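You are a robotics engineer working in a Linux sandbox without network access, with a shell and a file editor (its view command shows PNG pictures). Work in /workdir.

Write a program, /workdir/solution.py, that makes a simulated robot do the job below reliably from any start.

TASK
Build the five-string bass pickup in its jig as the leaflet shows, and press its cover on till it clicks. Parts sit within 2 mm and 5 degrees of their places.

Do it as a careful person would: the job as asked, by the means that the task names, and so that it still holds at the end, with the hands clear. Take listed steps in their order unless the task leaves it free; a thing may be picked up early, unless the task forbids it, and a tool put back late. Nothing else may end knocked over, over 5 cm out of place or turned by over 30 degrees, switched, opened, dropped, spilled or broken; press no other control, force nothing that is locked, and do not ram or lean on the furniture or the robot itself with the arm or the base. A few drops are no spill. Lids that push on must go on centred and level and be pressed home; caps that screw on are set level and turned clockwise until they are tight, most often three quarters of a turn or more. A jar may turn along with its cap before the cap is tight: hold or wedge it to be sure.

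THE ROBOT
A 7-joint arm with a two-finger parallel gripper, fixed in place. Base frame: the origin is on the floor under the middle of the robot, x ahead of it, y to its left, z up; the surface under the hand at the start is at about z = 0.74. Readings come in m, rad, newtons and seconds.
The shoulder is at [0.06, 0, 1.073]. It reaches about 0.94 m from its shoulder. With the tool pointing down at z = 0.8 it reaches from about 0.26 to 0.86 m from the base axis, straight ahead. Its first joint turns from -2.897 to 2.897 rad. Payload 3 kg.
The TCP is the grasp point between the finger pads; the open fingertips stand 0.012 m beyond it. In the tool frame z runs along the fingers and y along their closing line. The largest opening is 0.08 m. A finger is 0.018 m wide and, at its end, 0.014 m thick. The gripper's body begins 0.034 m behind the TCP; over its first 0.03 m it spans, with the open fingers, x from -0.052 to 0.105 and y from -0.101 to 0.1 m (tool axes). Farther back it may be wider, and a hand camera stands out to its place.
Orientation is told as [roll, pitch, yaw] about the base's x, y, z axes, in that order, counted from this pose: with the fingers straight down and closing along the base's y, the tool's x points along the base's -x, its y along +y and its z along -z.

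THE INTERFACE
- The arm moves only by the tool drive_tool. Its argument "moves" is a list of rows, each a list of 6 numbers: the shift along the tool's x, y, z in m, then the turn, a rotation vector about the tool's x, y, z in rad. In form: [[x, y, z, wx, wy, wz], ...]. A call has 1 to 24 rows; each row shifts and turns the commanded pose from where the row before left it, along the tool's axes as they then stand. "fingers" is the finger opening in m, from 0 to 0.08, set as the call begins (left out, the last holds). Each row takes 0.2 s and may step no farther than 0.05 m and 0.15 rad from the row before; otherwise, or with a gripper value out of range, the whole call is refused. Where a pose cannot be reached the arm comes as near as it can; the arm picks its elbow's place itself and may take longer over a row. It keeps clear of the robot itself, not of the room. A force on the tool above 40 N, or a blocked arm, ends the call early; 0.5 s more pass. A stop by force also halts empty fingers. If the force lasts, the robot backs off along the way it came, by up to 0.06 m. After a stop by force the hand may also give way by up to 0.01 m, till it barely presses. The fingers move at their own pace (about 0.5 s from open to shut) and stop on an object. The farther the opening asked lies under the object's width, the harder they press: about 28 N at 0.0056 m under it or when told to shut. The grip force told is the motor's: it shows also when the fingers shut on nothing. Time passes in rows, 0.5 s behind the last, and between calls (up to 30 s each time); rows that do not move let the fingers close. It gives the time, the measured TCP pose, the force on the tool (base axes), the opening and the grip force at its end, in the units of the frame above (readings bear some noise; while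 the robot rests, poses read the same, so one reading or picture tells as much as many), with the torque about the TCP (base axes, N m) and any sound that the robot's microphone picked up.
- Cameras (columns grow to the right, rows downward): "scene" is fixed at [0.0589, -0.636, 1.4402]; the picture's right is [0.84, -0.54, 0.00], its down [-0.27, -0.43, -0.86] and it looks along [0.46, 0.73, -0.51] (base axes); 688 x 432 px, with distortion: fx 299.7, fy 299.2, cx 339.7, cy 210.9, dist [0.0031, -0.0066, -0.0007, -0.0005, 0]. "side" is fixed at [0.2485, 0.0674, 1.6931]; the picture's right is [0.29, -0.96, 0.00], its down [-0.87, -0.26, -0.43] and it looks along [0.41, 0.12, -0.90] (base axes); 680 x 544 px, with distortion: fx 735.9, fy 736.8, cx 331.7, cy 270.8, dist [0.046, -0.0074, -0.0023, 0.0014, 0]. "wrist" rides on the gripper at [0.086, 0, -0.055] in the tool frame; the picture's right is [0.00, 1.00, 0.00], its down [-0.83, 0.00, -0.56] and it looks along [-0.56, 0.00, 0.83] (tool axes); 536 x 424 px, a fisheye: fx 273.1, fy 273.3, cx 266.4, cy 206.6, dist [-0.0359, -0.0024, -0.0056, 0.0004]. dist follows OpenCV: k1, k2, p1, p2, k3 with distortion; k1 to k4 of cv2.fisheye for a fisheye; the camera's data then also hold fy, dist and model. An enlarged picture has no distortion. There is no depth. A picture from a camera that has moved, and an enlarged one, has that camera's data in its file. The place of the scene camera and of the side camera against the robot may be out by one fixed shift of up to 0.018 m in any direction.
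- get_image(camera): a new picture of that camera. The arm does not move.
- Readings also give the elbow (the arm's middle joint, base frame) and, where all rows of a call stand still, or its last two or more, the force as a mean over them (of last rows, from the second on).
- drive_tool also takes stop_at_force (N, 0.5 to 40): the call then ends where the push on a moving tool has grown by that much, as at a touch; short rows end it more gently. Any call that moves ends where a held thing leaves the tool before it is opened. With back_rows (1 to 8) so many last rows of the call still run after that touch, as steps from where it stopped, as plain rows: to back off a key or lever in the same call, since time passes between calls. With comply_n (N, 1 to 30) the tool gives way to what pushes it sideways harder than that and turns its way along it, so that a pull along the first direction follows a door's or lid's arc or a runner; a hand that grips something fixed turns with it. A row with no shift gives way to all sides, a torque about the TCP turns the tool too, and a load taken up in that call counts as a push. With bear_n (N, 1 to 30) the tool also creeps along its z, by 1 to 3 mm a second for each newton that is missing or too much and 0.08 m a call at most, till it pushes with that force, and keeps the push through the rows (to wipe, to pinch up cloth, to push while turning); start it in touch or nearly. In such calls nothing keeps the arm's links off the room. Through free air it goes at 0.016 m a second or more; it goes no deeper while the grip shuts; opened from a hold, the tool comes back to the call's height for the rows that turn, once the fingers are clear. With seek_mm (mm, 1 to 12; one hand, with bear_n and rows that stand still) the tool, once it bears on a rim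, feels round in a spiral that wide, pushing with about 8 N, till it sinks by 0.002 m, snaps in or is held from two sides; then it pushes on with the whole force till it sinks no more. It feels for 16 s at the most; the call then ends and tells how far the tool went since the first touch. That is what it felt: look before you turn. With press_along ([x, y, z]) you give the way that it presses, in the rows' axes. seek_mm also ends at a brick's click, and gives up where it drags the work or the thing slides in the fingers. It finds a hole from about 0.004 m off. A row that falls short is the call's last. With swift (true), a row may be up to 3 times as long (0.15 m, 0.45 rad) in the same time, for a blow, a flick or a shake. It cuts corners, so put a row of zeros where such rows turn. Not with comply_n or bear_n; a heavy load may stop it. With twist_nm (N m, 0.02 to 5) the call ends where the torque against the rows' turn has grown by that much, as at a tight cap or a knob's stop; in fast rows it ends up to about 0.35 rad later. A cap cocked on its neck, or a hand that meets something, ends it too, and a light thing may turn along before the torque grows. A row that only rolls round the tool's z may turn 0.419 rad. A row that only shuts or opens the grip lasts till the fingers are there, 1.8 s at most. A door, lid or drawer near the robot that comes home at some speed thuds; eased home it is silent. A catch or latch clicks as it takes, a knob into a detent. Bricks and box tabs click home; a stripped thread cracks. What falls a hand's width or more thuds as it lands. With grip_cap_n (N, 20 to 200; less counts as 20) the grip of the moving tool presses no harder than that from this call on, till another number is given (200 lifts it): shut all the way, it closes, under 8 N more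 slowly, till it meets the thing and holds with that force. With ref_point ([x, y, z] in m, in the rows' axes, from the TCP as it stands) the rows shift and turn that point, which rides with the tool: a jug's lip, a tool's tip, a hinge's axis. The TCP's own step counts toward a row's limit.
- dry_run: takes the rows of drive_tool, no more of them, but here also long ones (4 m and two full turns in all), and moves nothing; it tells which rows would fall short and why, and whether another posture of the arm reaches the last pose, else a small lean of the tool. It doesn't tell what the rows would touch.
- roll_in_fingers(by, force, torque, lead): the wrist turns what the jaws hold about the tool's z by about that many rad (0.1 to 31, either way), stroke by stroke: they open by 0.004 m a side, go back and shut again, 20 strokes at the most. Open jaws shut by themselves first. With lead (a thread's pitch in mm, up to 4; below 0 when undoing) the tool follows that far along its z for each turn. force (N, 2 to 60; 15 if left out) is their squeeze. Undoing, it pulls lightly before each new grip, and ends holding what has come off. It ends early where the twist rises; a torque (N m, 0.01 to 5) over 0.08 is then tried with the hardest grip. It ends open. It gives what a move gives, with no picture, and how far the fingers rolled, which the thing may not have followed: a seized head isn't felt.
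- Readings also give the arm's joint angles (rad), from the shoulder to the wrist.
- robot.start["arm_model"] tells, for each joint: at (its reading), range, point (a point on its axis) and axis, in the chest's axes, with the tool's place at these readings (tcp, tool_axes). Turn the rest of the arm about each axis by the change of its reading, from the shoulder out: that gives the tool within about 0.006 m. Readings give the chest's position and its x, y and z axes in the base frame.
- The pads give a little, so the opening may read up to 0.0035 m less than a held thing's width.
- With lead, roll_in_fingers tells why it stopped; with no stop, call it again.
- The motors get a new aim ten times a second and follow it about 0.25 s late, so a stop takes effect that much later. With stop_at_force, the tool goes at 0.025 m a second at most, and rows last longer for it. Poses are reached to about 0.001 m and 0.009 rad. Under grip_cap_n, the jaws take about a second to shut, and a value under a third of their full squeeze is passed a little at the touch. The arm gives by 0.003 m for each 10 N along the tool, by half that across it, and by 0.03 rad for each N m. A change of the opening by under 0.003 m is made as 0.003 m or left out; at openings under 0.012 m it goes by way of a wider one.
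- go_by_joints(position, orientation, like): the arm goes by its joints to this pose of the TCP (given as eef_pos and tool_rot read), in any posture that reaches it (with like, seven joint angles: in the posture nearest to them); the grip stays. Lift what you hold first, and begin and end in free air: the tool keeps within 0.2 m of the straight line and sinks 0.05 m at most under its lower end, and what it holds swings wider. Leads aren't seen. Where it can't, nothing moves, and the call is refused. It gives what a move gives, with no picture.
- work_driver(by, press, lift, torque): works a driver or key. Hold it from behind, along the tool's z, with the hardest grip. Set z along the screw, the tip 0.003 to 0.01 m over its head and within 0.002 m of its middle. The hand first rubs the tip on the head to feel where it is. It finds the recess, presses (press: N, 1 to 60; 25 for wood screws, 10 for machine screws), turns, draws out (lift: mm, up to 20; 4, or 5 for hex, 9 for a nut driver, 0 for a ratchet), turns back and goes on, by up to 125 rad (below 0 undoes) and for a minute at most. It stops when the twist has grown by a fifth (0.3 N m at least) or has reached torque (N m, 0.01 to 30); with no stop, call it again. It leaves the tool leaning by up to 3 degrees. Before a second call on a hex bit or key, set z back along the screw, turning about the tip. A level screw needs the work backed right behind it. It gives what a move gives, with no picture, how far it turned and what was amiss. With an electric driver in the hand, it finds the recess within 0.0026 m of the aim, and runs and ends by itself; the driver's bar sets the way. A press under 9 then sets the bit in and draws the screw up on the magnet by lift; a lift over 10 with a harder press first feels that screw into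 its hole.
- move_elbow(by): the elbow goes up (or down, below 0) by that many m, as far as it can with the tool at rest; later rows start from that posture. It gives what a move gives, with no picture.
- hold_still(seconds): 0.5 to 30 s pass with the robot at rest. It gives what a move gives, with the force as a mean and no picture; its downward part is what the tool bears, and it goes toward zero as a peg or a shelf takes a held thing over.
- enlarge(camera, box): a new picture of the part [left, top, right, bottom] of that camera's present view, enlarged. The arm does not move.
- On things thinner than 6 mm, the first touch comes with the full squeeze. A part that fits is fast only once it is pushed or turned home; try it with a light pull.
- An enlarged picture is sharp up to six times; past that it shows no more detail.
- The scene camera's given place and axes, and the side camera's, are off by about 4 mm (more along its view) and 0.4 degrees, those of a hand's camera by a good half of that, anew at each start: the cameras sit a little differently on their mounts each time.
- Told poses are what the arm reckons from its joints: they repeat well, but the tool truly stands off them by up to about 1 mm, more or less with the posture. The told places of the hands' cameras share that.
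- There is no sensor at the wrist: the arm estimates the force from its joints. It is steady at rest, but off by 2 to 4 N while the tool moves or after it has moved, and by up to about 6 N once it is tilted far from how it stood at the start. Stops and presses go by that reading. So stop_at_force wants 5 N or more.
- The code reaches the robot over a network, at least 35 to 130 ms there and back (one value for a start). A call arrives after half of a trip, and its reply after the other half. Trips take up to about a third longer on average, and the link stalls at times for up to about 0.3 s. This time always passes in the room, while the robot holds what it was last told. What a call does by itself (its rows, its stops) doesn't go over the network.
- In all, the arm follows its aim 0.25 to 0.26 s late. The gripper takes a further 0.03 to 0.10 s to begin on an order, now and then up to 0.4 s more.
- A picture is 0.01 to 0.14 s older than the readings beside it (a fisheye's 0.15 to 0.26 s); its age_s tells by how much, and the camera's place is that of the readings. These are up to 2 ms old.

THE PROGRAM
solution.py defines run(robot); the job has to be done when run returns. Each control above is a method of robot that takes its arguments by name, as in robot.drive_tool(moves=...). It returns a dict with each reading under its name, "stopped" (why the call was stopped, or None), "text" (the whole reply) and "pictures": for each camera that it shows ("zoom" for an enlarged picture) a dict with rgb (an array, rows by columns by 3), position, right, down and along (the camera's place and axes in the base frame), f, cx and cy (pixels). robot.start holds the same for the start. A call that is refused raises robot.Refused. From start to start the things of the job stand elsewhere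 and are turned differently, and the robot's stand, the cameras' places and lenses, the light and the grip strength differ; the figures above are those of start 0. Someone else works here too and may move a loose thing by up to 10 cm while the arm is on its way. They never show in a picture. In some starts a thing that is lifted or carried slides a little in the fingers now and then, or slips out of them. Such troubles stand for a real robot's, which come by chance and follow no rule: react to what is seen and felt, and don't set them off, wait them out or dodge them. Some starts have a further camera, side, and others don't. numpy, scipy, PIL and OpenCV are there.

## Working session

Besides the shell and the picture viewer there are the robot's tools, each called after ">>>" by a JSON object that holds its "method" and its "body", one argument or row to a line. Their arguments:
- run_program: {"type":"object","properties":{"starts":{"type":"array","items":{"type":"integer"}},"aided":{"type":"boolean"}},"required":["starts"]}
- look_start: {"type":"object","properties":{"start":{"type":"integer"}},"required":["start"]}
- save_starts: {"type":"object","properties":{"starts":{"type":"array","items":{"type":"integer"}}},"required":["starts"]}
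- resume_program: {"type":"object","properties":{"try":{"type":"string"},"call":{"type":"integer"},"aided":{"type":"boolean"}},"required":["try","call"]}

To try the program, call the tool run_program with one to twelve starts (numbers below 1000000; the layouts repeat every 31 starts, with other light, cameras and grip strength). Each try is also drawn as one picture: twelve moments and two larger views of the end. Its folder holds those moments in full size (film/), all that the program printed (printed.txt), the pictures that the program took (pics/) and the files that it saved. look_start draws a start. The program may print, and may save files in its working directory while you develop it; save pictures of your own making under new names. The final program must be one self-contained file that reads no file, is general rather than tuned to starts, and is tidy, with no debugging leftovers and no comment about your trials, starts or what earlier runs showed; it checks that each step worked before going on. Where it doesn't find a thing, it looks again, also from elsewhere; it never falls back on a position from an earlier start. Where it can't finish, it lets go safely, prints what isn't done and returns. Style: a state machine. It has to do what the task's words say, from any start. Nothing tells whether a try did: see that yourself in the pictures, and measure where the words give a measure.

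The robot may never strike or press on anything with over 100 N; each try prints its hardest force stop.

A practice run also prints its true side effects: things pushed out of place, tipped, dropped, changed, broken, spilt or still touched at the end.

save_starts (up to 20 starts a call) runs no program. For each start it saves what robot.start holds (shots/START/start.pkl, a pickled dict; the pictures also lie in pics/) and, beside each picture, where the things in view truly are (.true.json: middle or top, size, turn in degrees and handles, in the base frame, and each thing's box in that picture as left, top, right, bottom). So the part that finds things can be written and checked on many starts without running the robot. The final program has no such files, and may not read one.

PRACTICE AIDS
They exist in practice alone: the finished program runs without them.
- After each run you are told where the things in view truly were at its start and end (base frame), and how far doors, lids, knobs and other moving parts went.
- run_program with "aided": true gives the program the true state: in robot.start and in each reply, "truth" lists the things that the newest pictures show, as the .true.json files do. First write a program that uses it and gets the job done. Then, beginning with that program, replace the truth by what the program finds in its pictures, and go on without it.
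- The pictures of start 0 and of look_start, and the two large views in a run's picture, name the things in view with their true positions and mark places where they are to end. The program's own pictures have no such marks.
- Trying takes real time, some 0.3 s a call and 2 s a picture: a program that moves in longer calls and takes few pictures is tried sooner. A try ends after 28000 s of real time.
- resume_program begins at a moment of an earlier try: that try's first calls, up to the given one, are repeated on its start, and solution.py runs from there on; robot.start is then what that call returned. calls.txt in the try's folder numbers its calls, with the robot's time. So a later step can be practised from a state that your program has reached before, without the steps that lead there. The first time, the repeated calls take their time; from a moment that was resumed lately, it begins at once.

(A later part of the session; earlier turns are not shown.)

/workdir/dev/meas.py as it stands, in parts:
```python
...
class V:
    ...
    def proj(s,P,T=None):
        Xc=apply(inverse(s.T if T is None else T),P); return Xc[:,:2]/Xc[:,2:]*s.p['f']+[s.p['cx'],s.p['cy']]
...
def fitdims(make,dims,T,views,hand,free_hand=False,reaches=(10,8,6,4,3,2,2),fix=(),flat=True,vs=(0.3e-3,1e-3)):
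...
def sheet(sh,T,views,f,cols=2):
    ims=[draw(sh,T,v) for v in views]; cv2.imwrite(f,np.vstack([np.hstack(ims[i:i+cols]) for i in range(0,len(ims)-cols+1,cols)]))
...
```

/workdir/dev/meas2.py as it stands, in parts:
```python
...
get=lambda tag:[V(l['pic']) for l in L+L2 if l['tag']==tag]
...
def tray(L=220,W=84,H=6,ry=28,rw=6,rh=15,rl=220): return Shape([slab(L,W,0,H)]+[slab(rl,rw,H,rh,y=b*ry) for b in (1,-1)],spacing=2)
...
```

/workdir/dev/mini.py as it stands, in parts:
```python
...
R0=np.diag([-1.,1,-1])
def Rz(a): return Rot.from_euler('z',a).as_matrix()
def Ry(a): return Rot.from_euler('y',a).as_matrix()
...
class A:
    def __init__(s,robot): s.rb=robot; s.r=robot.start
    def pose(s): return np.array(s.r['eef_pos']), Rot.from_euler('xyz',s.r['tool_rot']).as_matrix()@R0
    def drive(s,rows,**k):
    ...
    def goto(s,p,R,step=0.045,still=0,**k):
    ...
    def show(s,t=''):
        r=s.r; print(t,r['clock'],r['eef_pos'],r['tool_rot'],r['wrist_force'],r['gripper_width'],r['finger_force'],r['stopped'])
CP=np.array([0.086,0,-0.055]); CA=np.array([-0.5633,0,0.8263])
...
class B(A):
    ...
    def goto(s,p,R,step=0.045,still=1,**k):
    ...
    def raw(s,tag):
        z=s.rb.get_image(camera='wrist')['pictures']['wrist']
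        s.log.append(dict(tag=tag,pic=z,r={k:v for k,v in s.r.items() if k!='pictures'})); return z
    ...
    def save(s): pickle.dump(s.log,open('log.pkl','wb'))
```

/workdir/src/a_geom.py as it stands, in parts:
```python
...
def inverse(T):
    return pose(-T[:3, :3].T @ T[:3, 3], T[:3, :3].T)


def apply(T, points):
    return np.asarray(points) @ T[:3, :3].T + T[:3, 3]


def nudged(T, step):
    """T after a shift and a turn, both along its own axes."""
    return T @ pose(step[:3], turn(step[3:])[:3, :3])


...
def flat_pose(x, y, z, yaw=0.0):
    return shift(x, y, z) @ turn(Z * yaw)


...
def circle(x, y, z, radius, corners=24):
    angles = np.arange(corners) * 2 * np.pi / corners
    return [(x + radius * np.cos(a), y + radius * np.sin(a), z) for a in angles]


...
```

View /workdir/v/m_plate.png

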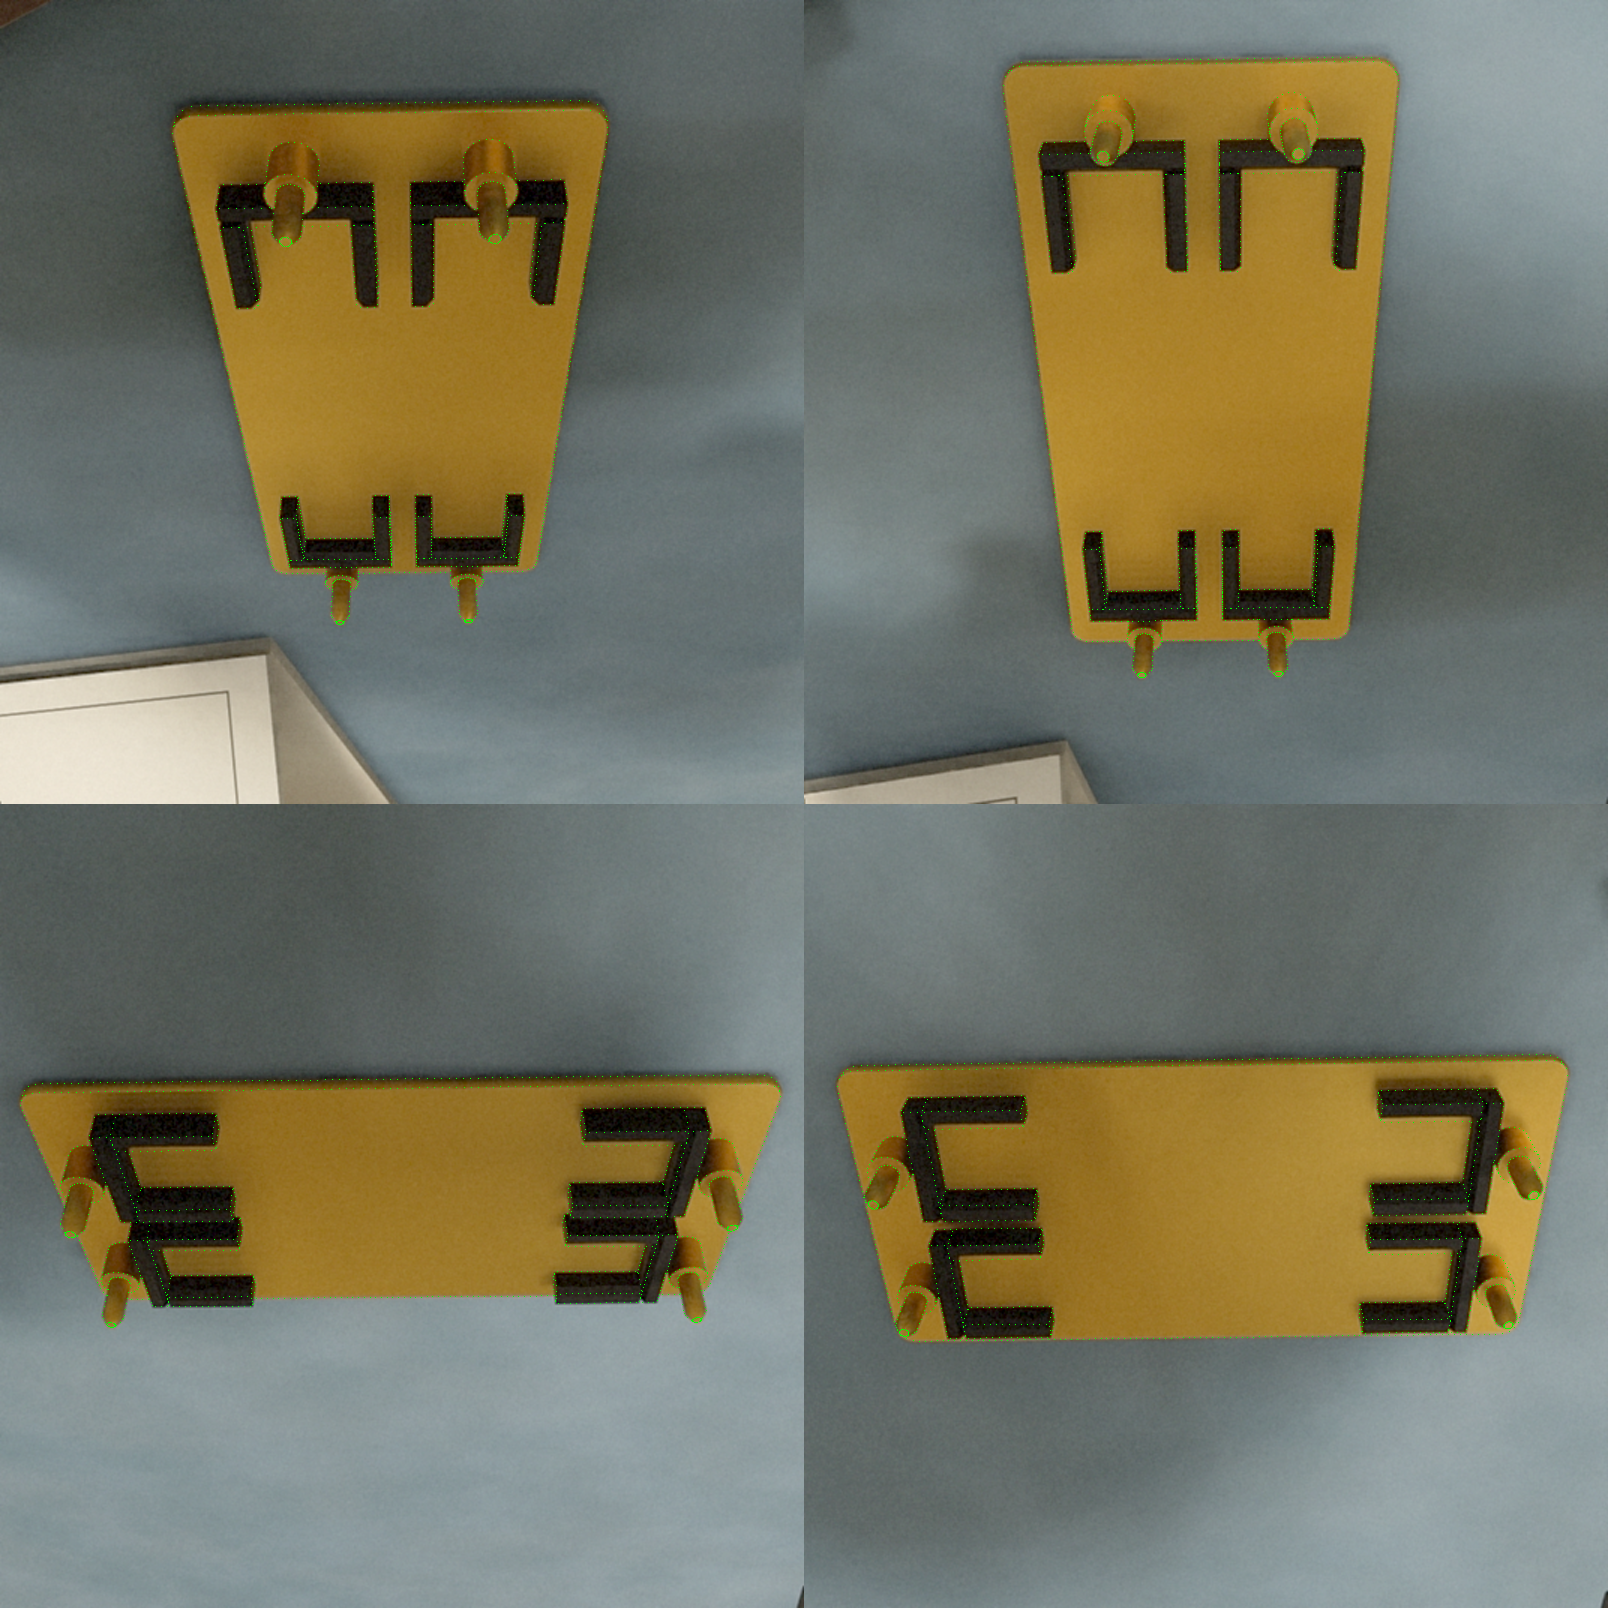

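View /workdir/v/m_tray.png

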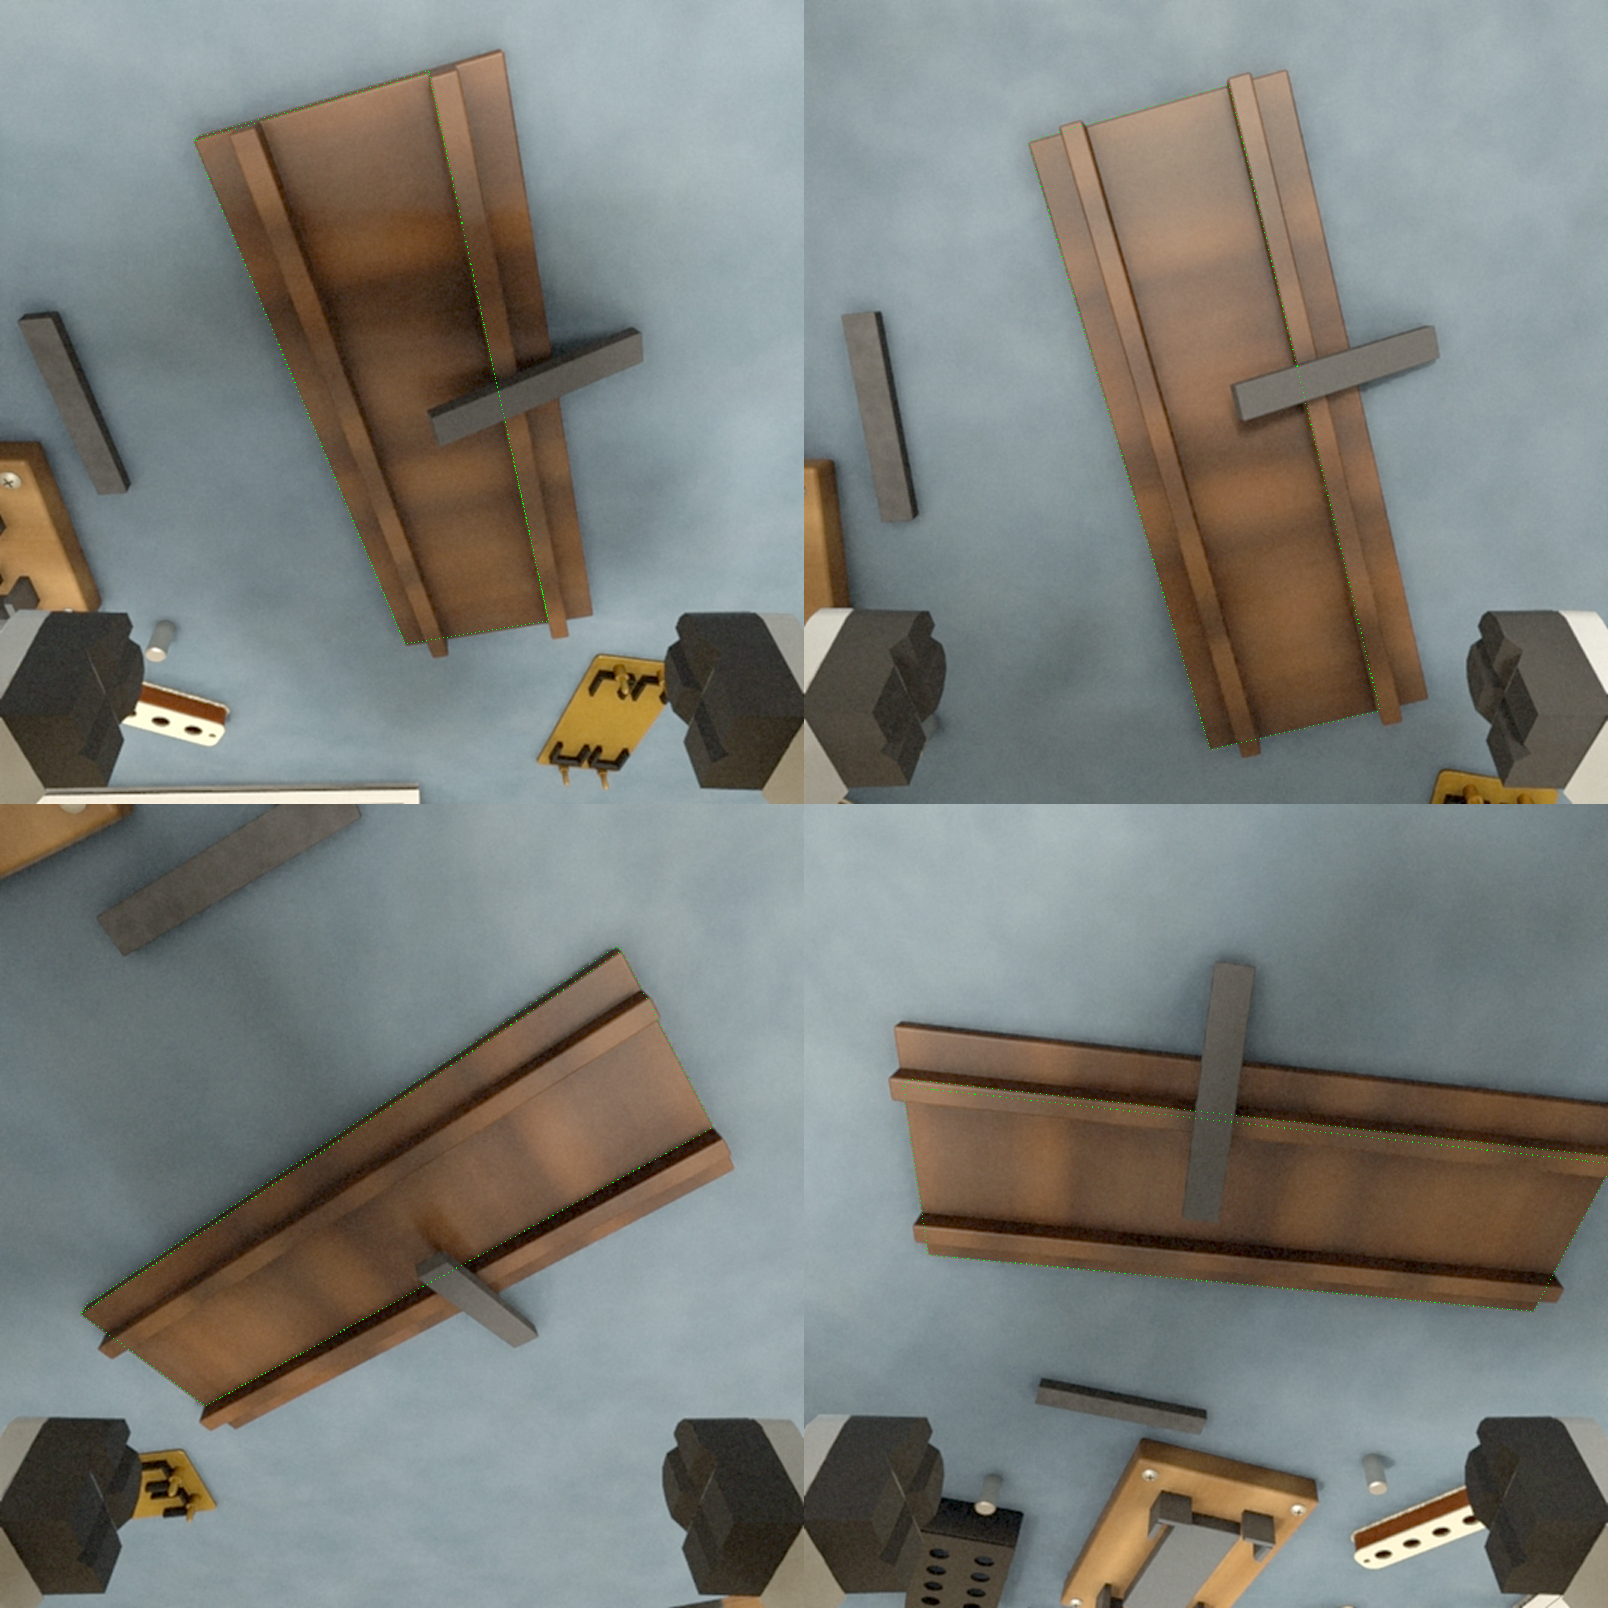

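```bash
cd /workdir; df -h . | tail -1; cat > dev/meas3.py <<'E'
import sys; sys.path.insert(0,'dev')
from meas2 import *
d=dict(L=240,W=90,H=6,ry=29,rw=8,rh=15,rl=240)
T=flat_pose(0.5467-0.01*np.sin(rad(14.7)),0.379+0.01*np.cos(rad(14.7)),z,rad(14.73)); views=get('tray')
d,T,_,_=fitdims(tray,d,T,views,hand,reaches=(6,5,4,3,2,2)); sheet(tray(**d),T,views,'v/m_tray.png')
# fingers: back-project picture onto plane x=+9mm of tool
fs=[l for l in L if l['tag']=='f' and 'dist' not in l['pic']]
ims=[]
for l in (fs[2],fs[3]):
    v=V(l['pic']); v.T=nudged(v.T0,hand)
    tool=pose(l['r']['eef_pos'],Rotation.from_euler('xyz',l['r']['tool_rot']).as_matrix()@np.diag([-1.,1,-1])); print(l['r']['gripper_width'], inverse(tool)@v.T*1000)
    res=0.0001; ys=np.arange(-0.045,0.045,res); zs=np.arange(-0.04,0.02,res); Yg,Zg=np.meshgrid(ys,zs)
    uv=v.proj(apply(tool,np.c_[np.full(Yg.size,0.009),Yg.ravel(),Zg.ravel()])).reshape(*Yg.shape,2).astype(np.float32)
    im=cv2.remap(v.p['rgb'][...,::-1],uv[...,0],uv[...,1],cv2.INTER_CUBIC); im=(255*(im/255)**0.5).astype(np.uint8)
    for m in range(-45,45,5):
        for n in range(-40,20,5): cv2.circle(im,((m+45)*10,(n+40)*10),1,(0,255,0),-1)
        cv2.putText(im,str(m),((m+45)*10-8,12),0,0.4,(0,255,255),1); cv2.putText(im,str(m),(2,(m+40)*10+4),0,0.4,(0,255,255),1)
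    ims.append(im)
cv2.imwrite('v/a.png',np.hstack(ims))
E
python3 dev/meas3.py
cat dev/mini.py > solution.py; cat >> solution.py <<'E'
def run(robot):
    a=B(robot)
    s=robot.start['pictures']['side']
    def zs(P,rad):
        R=np.array([s['right'],s['down'],s['along']]); X=R@(np.array(P)-s['position']); u=X[0]/X[2]*s['f']+s['cx']; v=X[1]/X[2]*s['f']+s['cy']; r=rad/X[2]*s['f']
        z=robot.enlarge(camera='side',box=[int(max(0,u-r)),int(max(0,v-r*0.8)),int(min(679,u+r)),int(min(543,v+r*.8))])['pictures']['zoom']
        a.log.append(dict(tag='hand',pic=z,r={k:v for k,v in a.r.items() if k!='pictures'}))
    P=np.array([0.55,0.3,0.9])
    d=P-s['position']; az=np.arctan2(d[1],d[0]); el=np.arctan2(-d[2],np.hypot(d[0],d[1])); print(az,el)
    a.goto([0.45,0.35,1.0],R0)
    for y in (0,-np.pi/2):
        R=Rz(az)@Ry(el)@Rz(y)@R0
        a.goto(P,R,still=3,fingers=0.04); zs(P-R[:,2]*0.08,0.17); zs(P-R[:,2]*0.015,0.055)
    # look where the scene camera is
    c=robot.start['pictures']['scene']['position']; print(c)
    a.goto([0.4,0.1,1.1],R0)
    a.goto([0.4,-0.1,1.15],Rz(-1.7)@Ry(-1.0)@R0,still=2); a.raw('x')
    a.save()
E
```

```text
/dev/vda        252G  1.8G   80G   3% /
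{'L': 240.04, 'W': 89.76, 'H': 5.47, 'ry': 28.11, 'rw': 7.46, 'rh': 14.13, 'rl': 239.99} 
 pose [544.13 388.68 740.2 ] 14.73 hand [ 0.53 -1.66  4.32  0.58 -0.34 -1.31] med 0.25
0.0199 [[   1.49 -826.61 -562.78   84.54]
 [1000.      1.69    0.16    0.47]
 [   0.82 -562.78  826.61  -50.3 ]
 [   0.      0.      0.   1000.  ]]
0.0 [[   1.49 -826.61 -562.78   84.54]
 [1000.      1.66    0.2     0.47]
 [   0.77 -562.78  826.61  -50.3 ]
 [   0.      0.      0.   1000.  ]]
```

>>> {"method": "run_program", "body": {
  "starts": [9]
}}

```text
start 9: the program ran to its end; ended at 16 s after 10 calls; force stops 0; side effects: none; picture: runs/009_start9/film.png
truly, at the start (base frame, m): brass baseplate middle [0.127, 0.537, 0.748], turned 105.0 degrees; bar magnet middle [0.302, 0.457, 0.743], turned 146.0 degrees; pickup coil middle [0.39, 0.42, 0.751], turned 132.0 degrees; bar magnet middle [0.596, 0.476, 0.743], turned 74.0 degrees; pickup coil middle [0.384, 0.787, 0.746], turned -91.0 degrees; steel pole middle [0.326, 0.377, 0.748], turned -141.0 degrees; steel pole middle [0.441, 0.25, 0.748], turned 102.0 degrees; steel pole middle [0.681, 0.249, 0.748], turned -41.0 degrees; steel pole middle [0.424, 0.33, 0.748], turned 133.0 degrees; steel pole middle [0.547, 0.495, 0.748], turned 177.0 degrees; steel pole middle [0.467, 0.331, 0.748], turned 4.0 degrees; steel pole middle [0.577, 0.563, 0.748], turned 104.0 degrees; steel pole middle [0.497, 0.233, 0.748], turned 164.0 degrees; steel pole middle [0.547, 0.418, 0.748], turned 110.0 degrees; steel pole middle [0.462, 0.557, 0.748], turned -125.0 degrees; pickup cover middle [0.707, 0.412, 0.75], turned 35.0 degrees
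truly, at the end (base frame, m): brass baseplate middle [0.127, 0.537, 0.748], turned 105.0 degrees; bar magnet middle [0.302, 0.457, 0.743], turned 146.0 degrees; pickup coil middle [0.39, 0.42, 0.751], turned 132.0 degrees; bar magnet middle [0.596, 0.476, 0.743], turned 74.0 degrees; pickup coil middle [0.384, 0.787, 0.746], turned -91.0 degrees; steel pole middle [0.326, 0.377, 0.748], turned -141.0 degrees; steel pole middle [0.441, 0.25, 0.748], turned 102.0 degrees; steel pole middle [0.681, 0.249, 0.748], turned -41.0 degrees; steel pole middle [0.424, 0.33, 0.748], turned 133.0 degrees; steel pole middle [0.547, 0.495, 0.748], turned 177.0 degrees; steel pole middle [0.467, 0.331, 0.748], turned 4.0 degrees; steel pole middle [0.577, 0.563, 0.748], turned 104.0 degrees; steel pole middle [0.497, 0.233, 0.748], turned 164.0 degrees; steel pole middle [0.547, 0.418, 0.748], turned 110.0 degrees; steel pole middle [0.462, 0.557, 0.748], turned -125.0 degrees; pickup cover middle [0.707, 0.412, 0.75], turned 35.0 degrees
2.1864620433579147 0.32387900872746567
[ 0.4048 -0.6316  1.2867]
```

View /workdir/v/a.png

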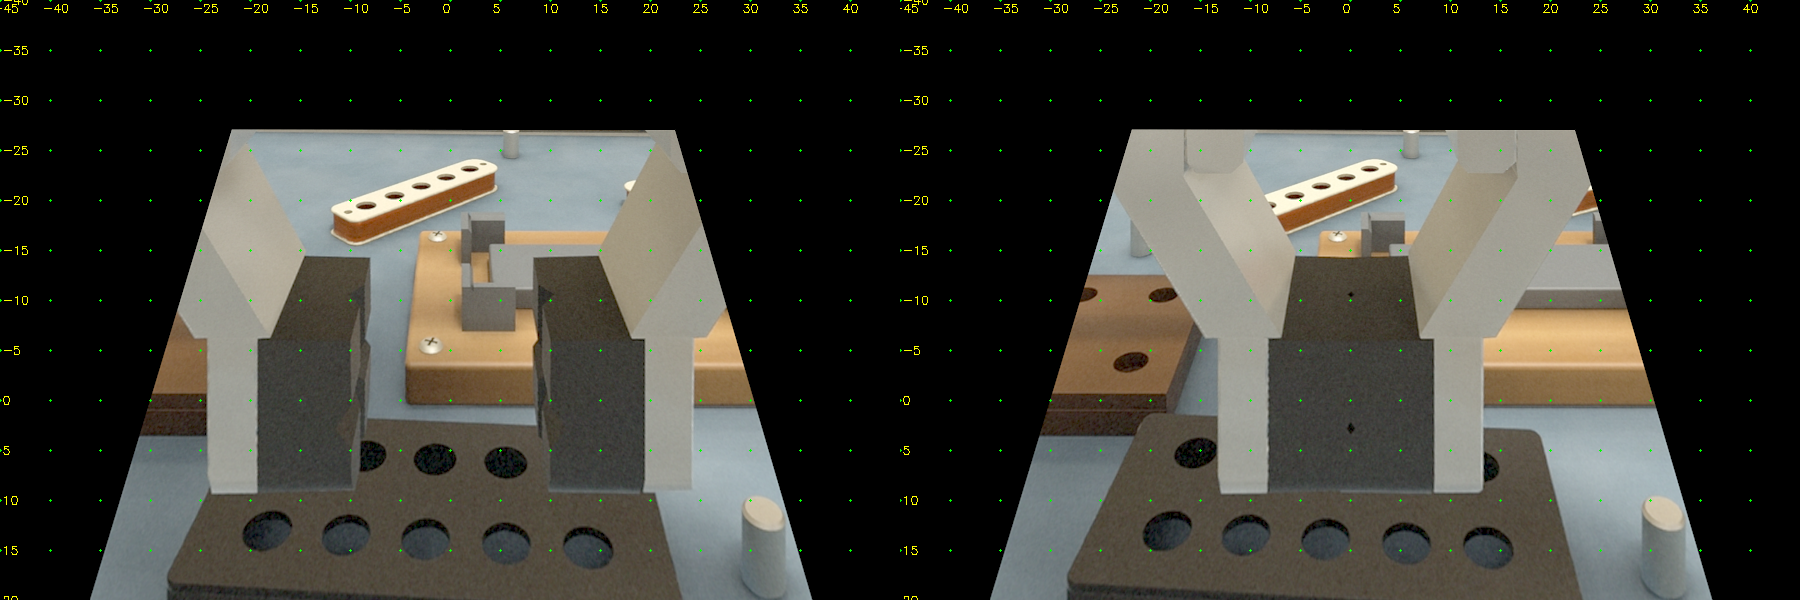

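```bash
cd /workdir; ls; ls runs; ls runs/009_start9 runs/009_start9/pics; cat src/a_geom.py; cat dev/mini.py; cat tr.py mont.py
```

```text
dev
mont.py
pics
runs
sheet.py
shots
solution.py
src
start0
tr.py
v
002_start1
004_start0
005_start0
006_start0
007_start0
008_start0
009_start9
runs/009_start9:
calls.txt
film
film.png
log.pkl
pics
printed.txt
solution.py

runs/009_start9/pics:
000_scene.json
000_scene.png
000_side.json
000_side.png
000_wrist.json
000_wrist.png
004_zoom.json
004_zoom.png
005_zoom.json
005_zoom.png
007_zoom.json
007_zoom.png
008_zoom.json
008_zoom.png
012_wrist.json
012_wrist.png
import itertools
from collections import namedtuple

import cv2
import numpy as np
from scipy import ndimage
from scipy.spatial.transform import Rotation

MM = 1e-3
X, Y, Z = np.eye(3)


# ---------------------------------------------------------------- poses (4 x 4 matrices)

def pose(position=(0, 0, 0), axes=np.eye(3)):
    T = np.eye(4)
    T[:3, :3], T[:3, 3] = axes, position
    return T


def shift(x=0.0, y=0.0, z=0.0):
    return pose((x, y, z))


def turn(vector):
    return pose(axes=cv2.Rodrigues(np.asarray(vector, float))[0])


def inverse(T):
    return pose(-T[:3, :3].T @ T[:3, 3], T[:3, :3].T)


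def apply(T, points):
    return np.asarray(points) @ T[:3, :3].T + T[:3, 3]


def nudged(T, step):
    """T after a shift and a turn, both along its own axes."""
    return T @ pose(step[:3], turn(step[3:])[:3, :3])


def difference(A, B):
    """The step for which nudged(A, step) is B."""
    D = inverse(A) @ B
    return np.r_[D[:3, 3], Rotation.from_matrix(D[:3, :3]).as_rotvec()]


def flat_pose(x, y, z, yaw=0.0):
    return shift(x, y, z) @ turn(Z * yaw)


def yaw_of(T):
    return np.arctan2(T[1, 0], T[0, 0])


def unit(v):
    return v / np.maximum(np.linalg.norm(v, axis=-1, keepdims=True), 1e-12)


def norm(v):
    return np.linalg.norm(v, axis=-1)


def wrap(angle, period=2 * np.pi):
    return (angle + period / 2) % period - period / 2


# ---------------------------------------------------------------- shapes (given in mm)

def rectangle(x0, x1, y0, y1, z, radius=0.0):
    x0, x1, y0, y1 = min(x0, x1), max(x0, x1), min(y0, y1), max(y0, y1)
    corners = [(x1 - radius, y1 - radius), (x0 + radius, y1 - radius),
               (x0 + radius, y0 + radius), (x1 - radius, y0 + radius)]
    arc = np.linspace(0, np.pi / 2, 5) if radius else [0.0]
    return [(x + radius * np.cos(a + k * np.pi / 2), y + radius * np.sin(a + k * np.pi / 2), z)
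            for k, (x, y) in enumerate(corners) for a in arc]


def circle(x, y, z, radius, corners=24):
    angles = np.arange(corners) * 2 * np.pi / corners
    return [(x + radius * np.cos(a), y + radius * np.sin(a), z) for a in angles]


class Solid:
    """A convex body: level outlines with equal corner counts, from the bottom up."""

    def __init__(self, *outlines):
        V = np.array(outlines, float) * MM
        after = np.roll(V, -1, axis=1)
        sides = unit(np.cross(after[:-1] - V[:-1], V[1:] - V[:-1]))
        cap = np.broadcast_to(Z, sides[:1].shape)
        below, above = np.concatenate([-cap, sides]), np.concatenate([sides, cap])
        level = np.stack([V, after, below, above], axis=2).reshape(-1, 4, 3)
        rising = np.stack([V[:-1], V[1:], np.roll(sides, 1, axis=1), sides], axis=2)
        self.edges = np.concatenate([level, rising.reshape(-1, 4, 3)])
        self.corners = V.reshape(-1, 3)
        self.normals = np.vstack([sides.reshape(-1, 3), -Z, Z])
        self.offsets = (self.corners @ self.normals.T).max(axis=0)
        self.low, self.high = self.corners.min(axis=0), self.corners.max(axis=0)

    def hides(self, eye, points, depth=0.1 * MM):
        """Whether the lines of sight from the eye to the points pass through the body."""
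        room = self.offsets - depth - self.normals @ eye
        speed = (points - eye) @ self.normals.T
        reach = room / np.where(np.abs(speed) < 1e-12, 1e-12, speed)
        enter = np.where(speed < 0, reach, 0.0).max(axis=1)
        leave = np.where(speed >= 0, reach, 1.0).min(axis=1)
        return enter < np.minimum(leave, 1.0)


def slab(length, width, z0, z1, radius=0.0, x=0.0, y=0.0):
    return Solid(*[rectangle(x - length / 2, x + length / 2, y - width / 2, y + width / 2, z, radius)
                   for z in (z0, z1)])


def lathe(x, y, *profile, corners=24):
    return Solid(*[circle(x, y, z, radius, corners) for z, radius in profile])


def rim(x, y, z, radius, facing=1):
    """The edge of a round hole or mark in a level face."""
    ring = np.array(circle(x, y, z, radius)) * MM
    normal = np.broadcast_to(facing * Z, ring.shape)
    return np.stack([ring, np.roll(ring, -1, axis=0), normal, normal], axis=1)


class Shape:
    """Solids and rims, with points strewn along their edges for matching with pictures."""

    def __init__(self, solids, rims=(), spacing=1.5):
        self.solids = solids
        edges = np.concatenate([s.edges for s in solids] + list(rims))
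        is_rim = np.arange(len(edges)) >= sum(len(s.edges) for s in solids)
        lengths = norm(edges[:, 1] - edges[:, 0])
        counts = np.maximum(1, np.round(lengths / (spacing * MM))).astype(int)
        which = np.repeat(np.arange(len(edges)), counts)
        along = np.concatenate([(np.arange(n) + 0.5) / n for n in counts])[:, None]
        start, end, self.face_a, self.face_b = edges[which].transpose(1, 0, 2)
        self.points = start + along * (end - start)
        self.tangents = unit(end - start)
        self.weights = (lengths / counts)[which] / (spacing * MM)
        self.sharp = is_rim[which] | ((self.face_a * self.face_b).sum(axis=1) < 0.85)
        self.corners = np.vstack([s.corners for s in solids])
        self.low, self.high = self.corners.min(axis=0), self.corners.max(axis=0)
        self.middle = (self.low + self.high) / 2

    def hides(self, eye, points):
        hidden = np.zeros(len(points), bool)
        rays = unit(points - eye)
        for solid in self.solids:
            to_solid = (solid.low + solid.high) / 2 - eye
            near = ~hidden & (norm(np.cross(rays, to_solid)) < norm(solid.high - solid.low) / 2)
            if near.any():
                hidden[near] = solid.hides(eye, points[near])
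        return hidden

    def visible(self, eye):
        """Indices of the edge points that show from the eye (given in the shape's frame)."""
        to_eye = eye - self.points
        a, b = (self.face_a * to_eye).sum(axis=1) > 0, (self.face_b * to_eye).sum(axis=1) > 0
        facing = np.flatnonzero(np.where(self.sharp, a | b, a ^ b))
        return facing[~self.hides(eye, self.points[facing])]
import numpy as np, cv2, pickle, time, os
from scipy.spatial.transform import Rotation as Rot
np.set_printoptions(precision=4,suppress=True,linewidth=200)
R0=np.diag([-1.,1,-1])
def Rz(a): return Rot.from_euler('z',a).as_matrix()
def Ry(a): return Rot.from_euler('y',a).as_matrix()
def Rx(a): return Rot.from_euler('x',a).as_matrix()
class A:
    def __init__(s,robot): s.rb=robot; s.r=robot.start
    def pose(s): return np.array(s.r['eef_pos']), Rot.from_euler('xyz',s.r['tool_rot']).as_matrix()@R0
    def drive(s,rows,**k):
        s.r=s.rb.drive_tool(moves=[[float(x) for x in q] for q in rows],**k); return s.r
    def goto(s,p,R,step=0.045,still=0,**k):
        p=np.array(p);p0,Ra=s.pose()
        rv=Rot.from_matrix(Ra.T@R).as_rotvec()
        n=int(max(1,np.ceil(np.linalg.norm(p-p0)/step),np.ceil(np.linalg.norm(rv)/0.14)))
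        rows=[];Rc=Ra
        for i in range(n):
            rows.append(list(Rc.T@((p-p0)/n))+list(rv/n)); Rc=Rc@Rot.from_rotvec(rv/n).as_matrix()
        rows+=[[0]*6]*still
        for i in range(0,len(rows),24): s.drive(rows[i:i+24],**k)
        return s.r
    def err(s,p,R):
        p0,Ra=s.pose(); return (p0-p)*1000, Rot.from_matrix(Ra@R.T).as_rotvec()*1000
    def show(s,t=''):
        r=s.r; print(t,r['clock'],r['eef_pos'],r['tool_rot'],r['wrist_force'],r['gripper_width'],r['finger_force'],r['stopped'])
CP=np.array([0.086,0,-0.055]); CA=np.array([-0.5633,0,0.8263])
def fish(P,pic):
    R=np.array([pic['right'],pic['down'],pic['along']]); X=(np.atleast_2d(P)-pic['position'])@R.T
    r=np.hypot(X[:,0],X[:,1]); th=np.arctan2(r,X[:,2]); k=pic['dist']
    td=th*(1+k[0]*th**2+k[1]*th**4+k[2]*th**6+k[3]*th**8); s=td/np.maximum(r,1e-9)
    return np.c_[pic['f']*X[:,0]*s+pic['cx'],pic['fy']*X[:,1]*s+pic['cy']]
class B(A):
    def __init__(s,robot):
        A.__init__(s,robot); s.cp,s.cR=A.pose(s); s.w=robot.start['pictures']['wrist']; s.log=[]
    def goto(s,p,R,step=0.045,still=1,**k):
        p=np.array(p,float);p0,Ra=s.cp,s.cR
        rv=Rot.from_matrix(Ra.T@R).as_rotvec()
        n=int(max(1,np.ceil(np.linalg.norm(p-p0)/step),np.ceil(np.linalg.norm(rv)/0.14)))
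        rows=[];Rc=Ra
        for i in range(n):
            rows.append(list(Rc.T@((p-p0)/n))+list(rv/n)); Rc=Rc@Rot.from_rotvec(rv/n).as_matrix()
        rows+=[[0]*6]*still
        for i in range(0,len(rows),24): s.drive(rows[i:i+24],**k)
        s.cp,s.cR=p,R
        e=s.err(p,R)
        if s.r['stopped'] or np.abs(e[0]).max()>4 or np.abs(e[1]).max()>30: print('SHORT',e,s.r['stopped']); s.cp,s.cR=s.pose()
        return s.r
    def cam(s):
        p,R=s.pose(); c=dict(s.w); c['position']=p+R@CP; c['along']=R@CA; c['right']=R[:,1]; c['down']=np.cross(c['along'],c['right']); return c
    def zoom(s,P,rad,tag):
        c=s.cam(); P=np.array(P)
        uv=fish([P+rad*c['right'],P-rad*c['right'],P+rad*c['down'],P-rad*c['down']],c)
        b=[int(max(0,uv[:,0].min())),int(max(0,uv[:,1].min())),int(min(535,uv[:,0].max())),int(min(423,uv[:,1].max()))]
        z=s.rb.enlarge(camera='wrist',box=b)['pictures']['zoom']
        s.log.append(dict(tag=tag,pic=z,r={k:v for k,v in s.r.items() if k!='pictures'})); return z
    def raw(s,tag):
        z=s.rb.get_image(camera='wrist')['pictures']['wrist']
        s.log.append(dict(tag=tag,pic=z,r={k:v for k,v in s.r.items() if k!='pictures'})); return z
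    def view(s,P,dist,yaw,pitch=0):
        R=Rz(yaw)@Ry(pitch)@R0
        s.goto(np.array(P)-R@(CP+dist*CA),R,still=2)
    def save(s): pickle.dump(s.log,open('log.pkl','wb'))
import json,glob,numpy as np
def truth(s):
    out=[]
    for f in glob.glob(f'shots/{s}/pics/*.true.json'):
        for t in json.load(open(f))['things']:
            if not any(o['name']==t['name'] and o['centre']==t['centre'] for o in out): out.append(t)
    return out
if __name__=='__main__':
  names=set(); allp=[]
  for s in range(31):
    T=truth(s)
    names|={t['name'] for t in T}
    allp+=[t['centre'] for t in T]
    print(s,len(T),'; '.join(f"{t['name'].split()[-1]} t{t['tilt']} z{t['foot_top_z']}" for t in T if t['tilt'] or t['foot_top_z'][0]>0.741), '| r', round(min(np.hypot(*t['centre'][:2]) for t in T),3),round(max(np.hypot(*t['centre'][:2]) for t in T),3))
  print(names, np.min(allp,0),np.max(allp,0))
import sys,cv2,numpy as np
out=sys.argv[1]; cols=int(sys.argv[2]); W=int(sys.argv[3]); fs=sys.argv[4:]
ims=[]
for f in fs:
    im=cv2.imread(f); s=W/im.shape[1]; im=cv2.resize(im,None,fx=s,fy=s,interpolation=cv2.INTER_CUBIC if s>1 else cv2.INTER_AREA)
    cv2.putText(im,f.split('/')[-1][:-4],(3,14),0,0.5,(0,255,255),1); ims.append(im)
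H=max(i.shape[0] for i in ims)
ims=[np.pad(i[:,:W],((0,H-i.shape[0]),(0,W-i[:,:W].shape[1]),(0,0))) for i in ims]
while len(ims)%cols: ims.append(np.zeros((H,W,3),np.uint8))
cv2.imwrite(out,np.vstack([np.hstack(ims[i:i+cols]) for i in range(0,len(ims),cols)]))
```

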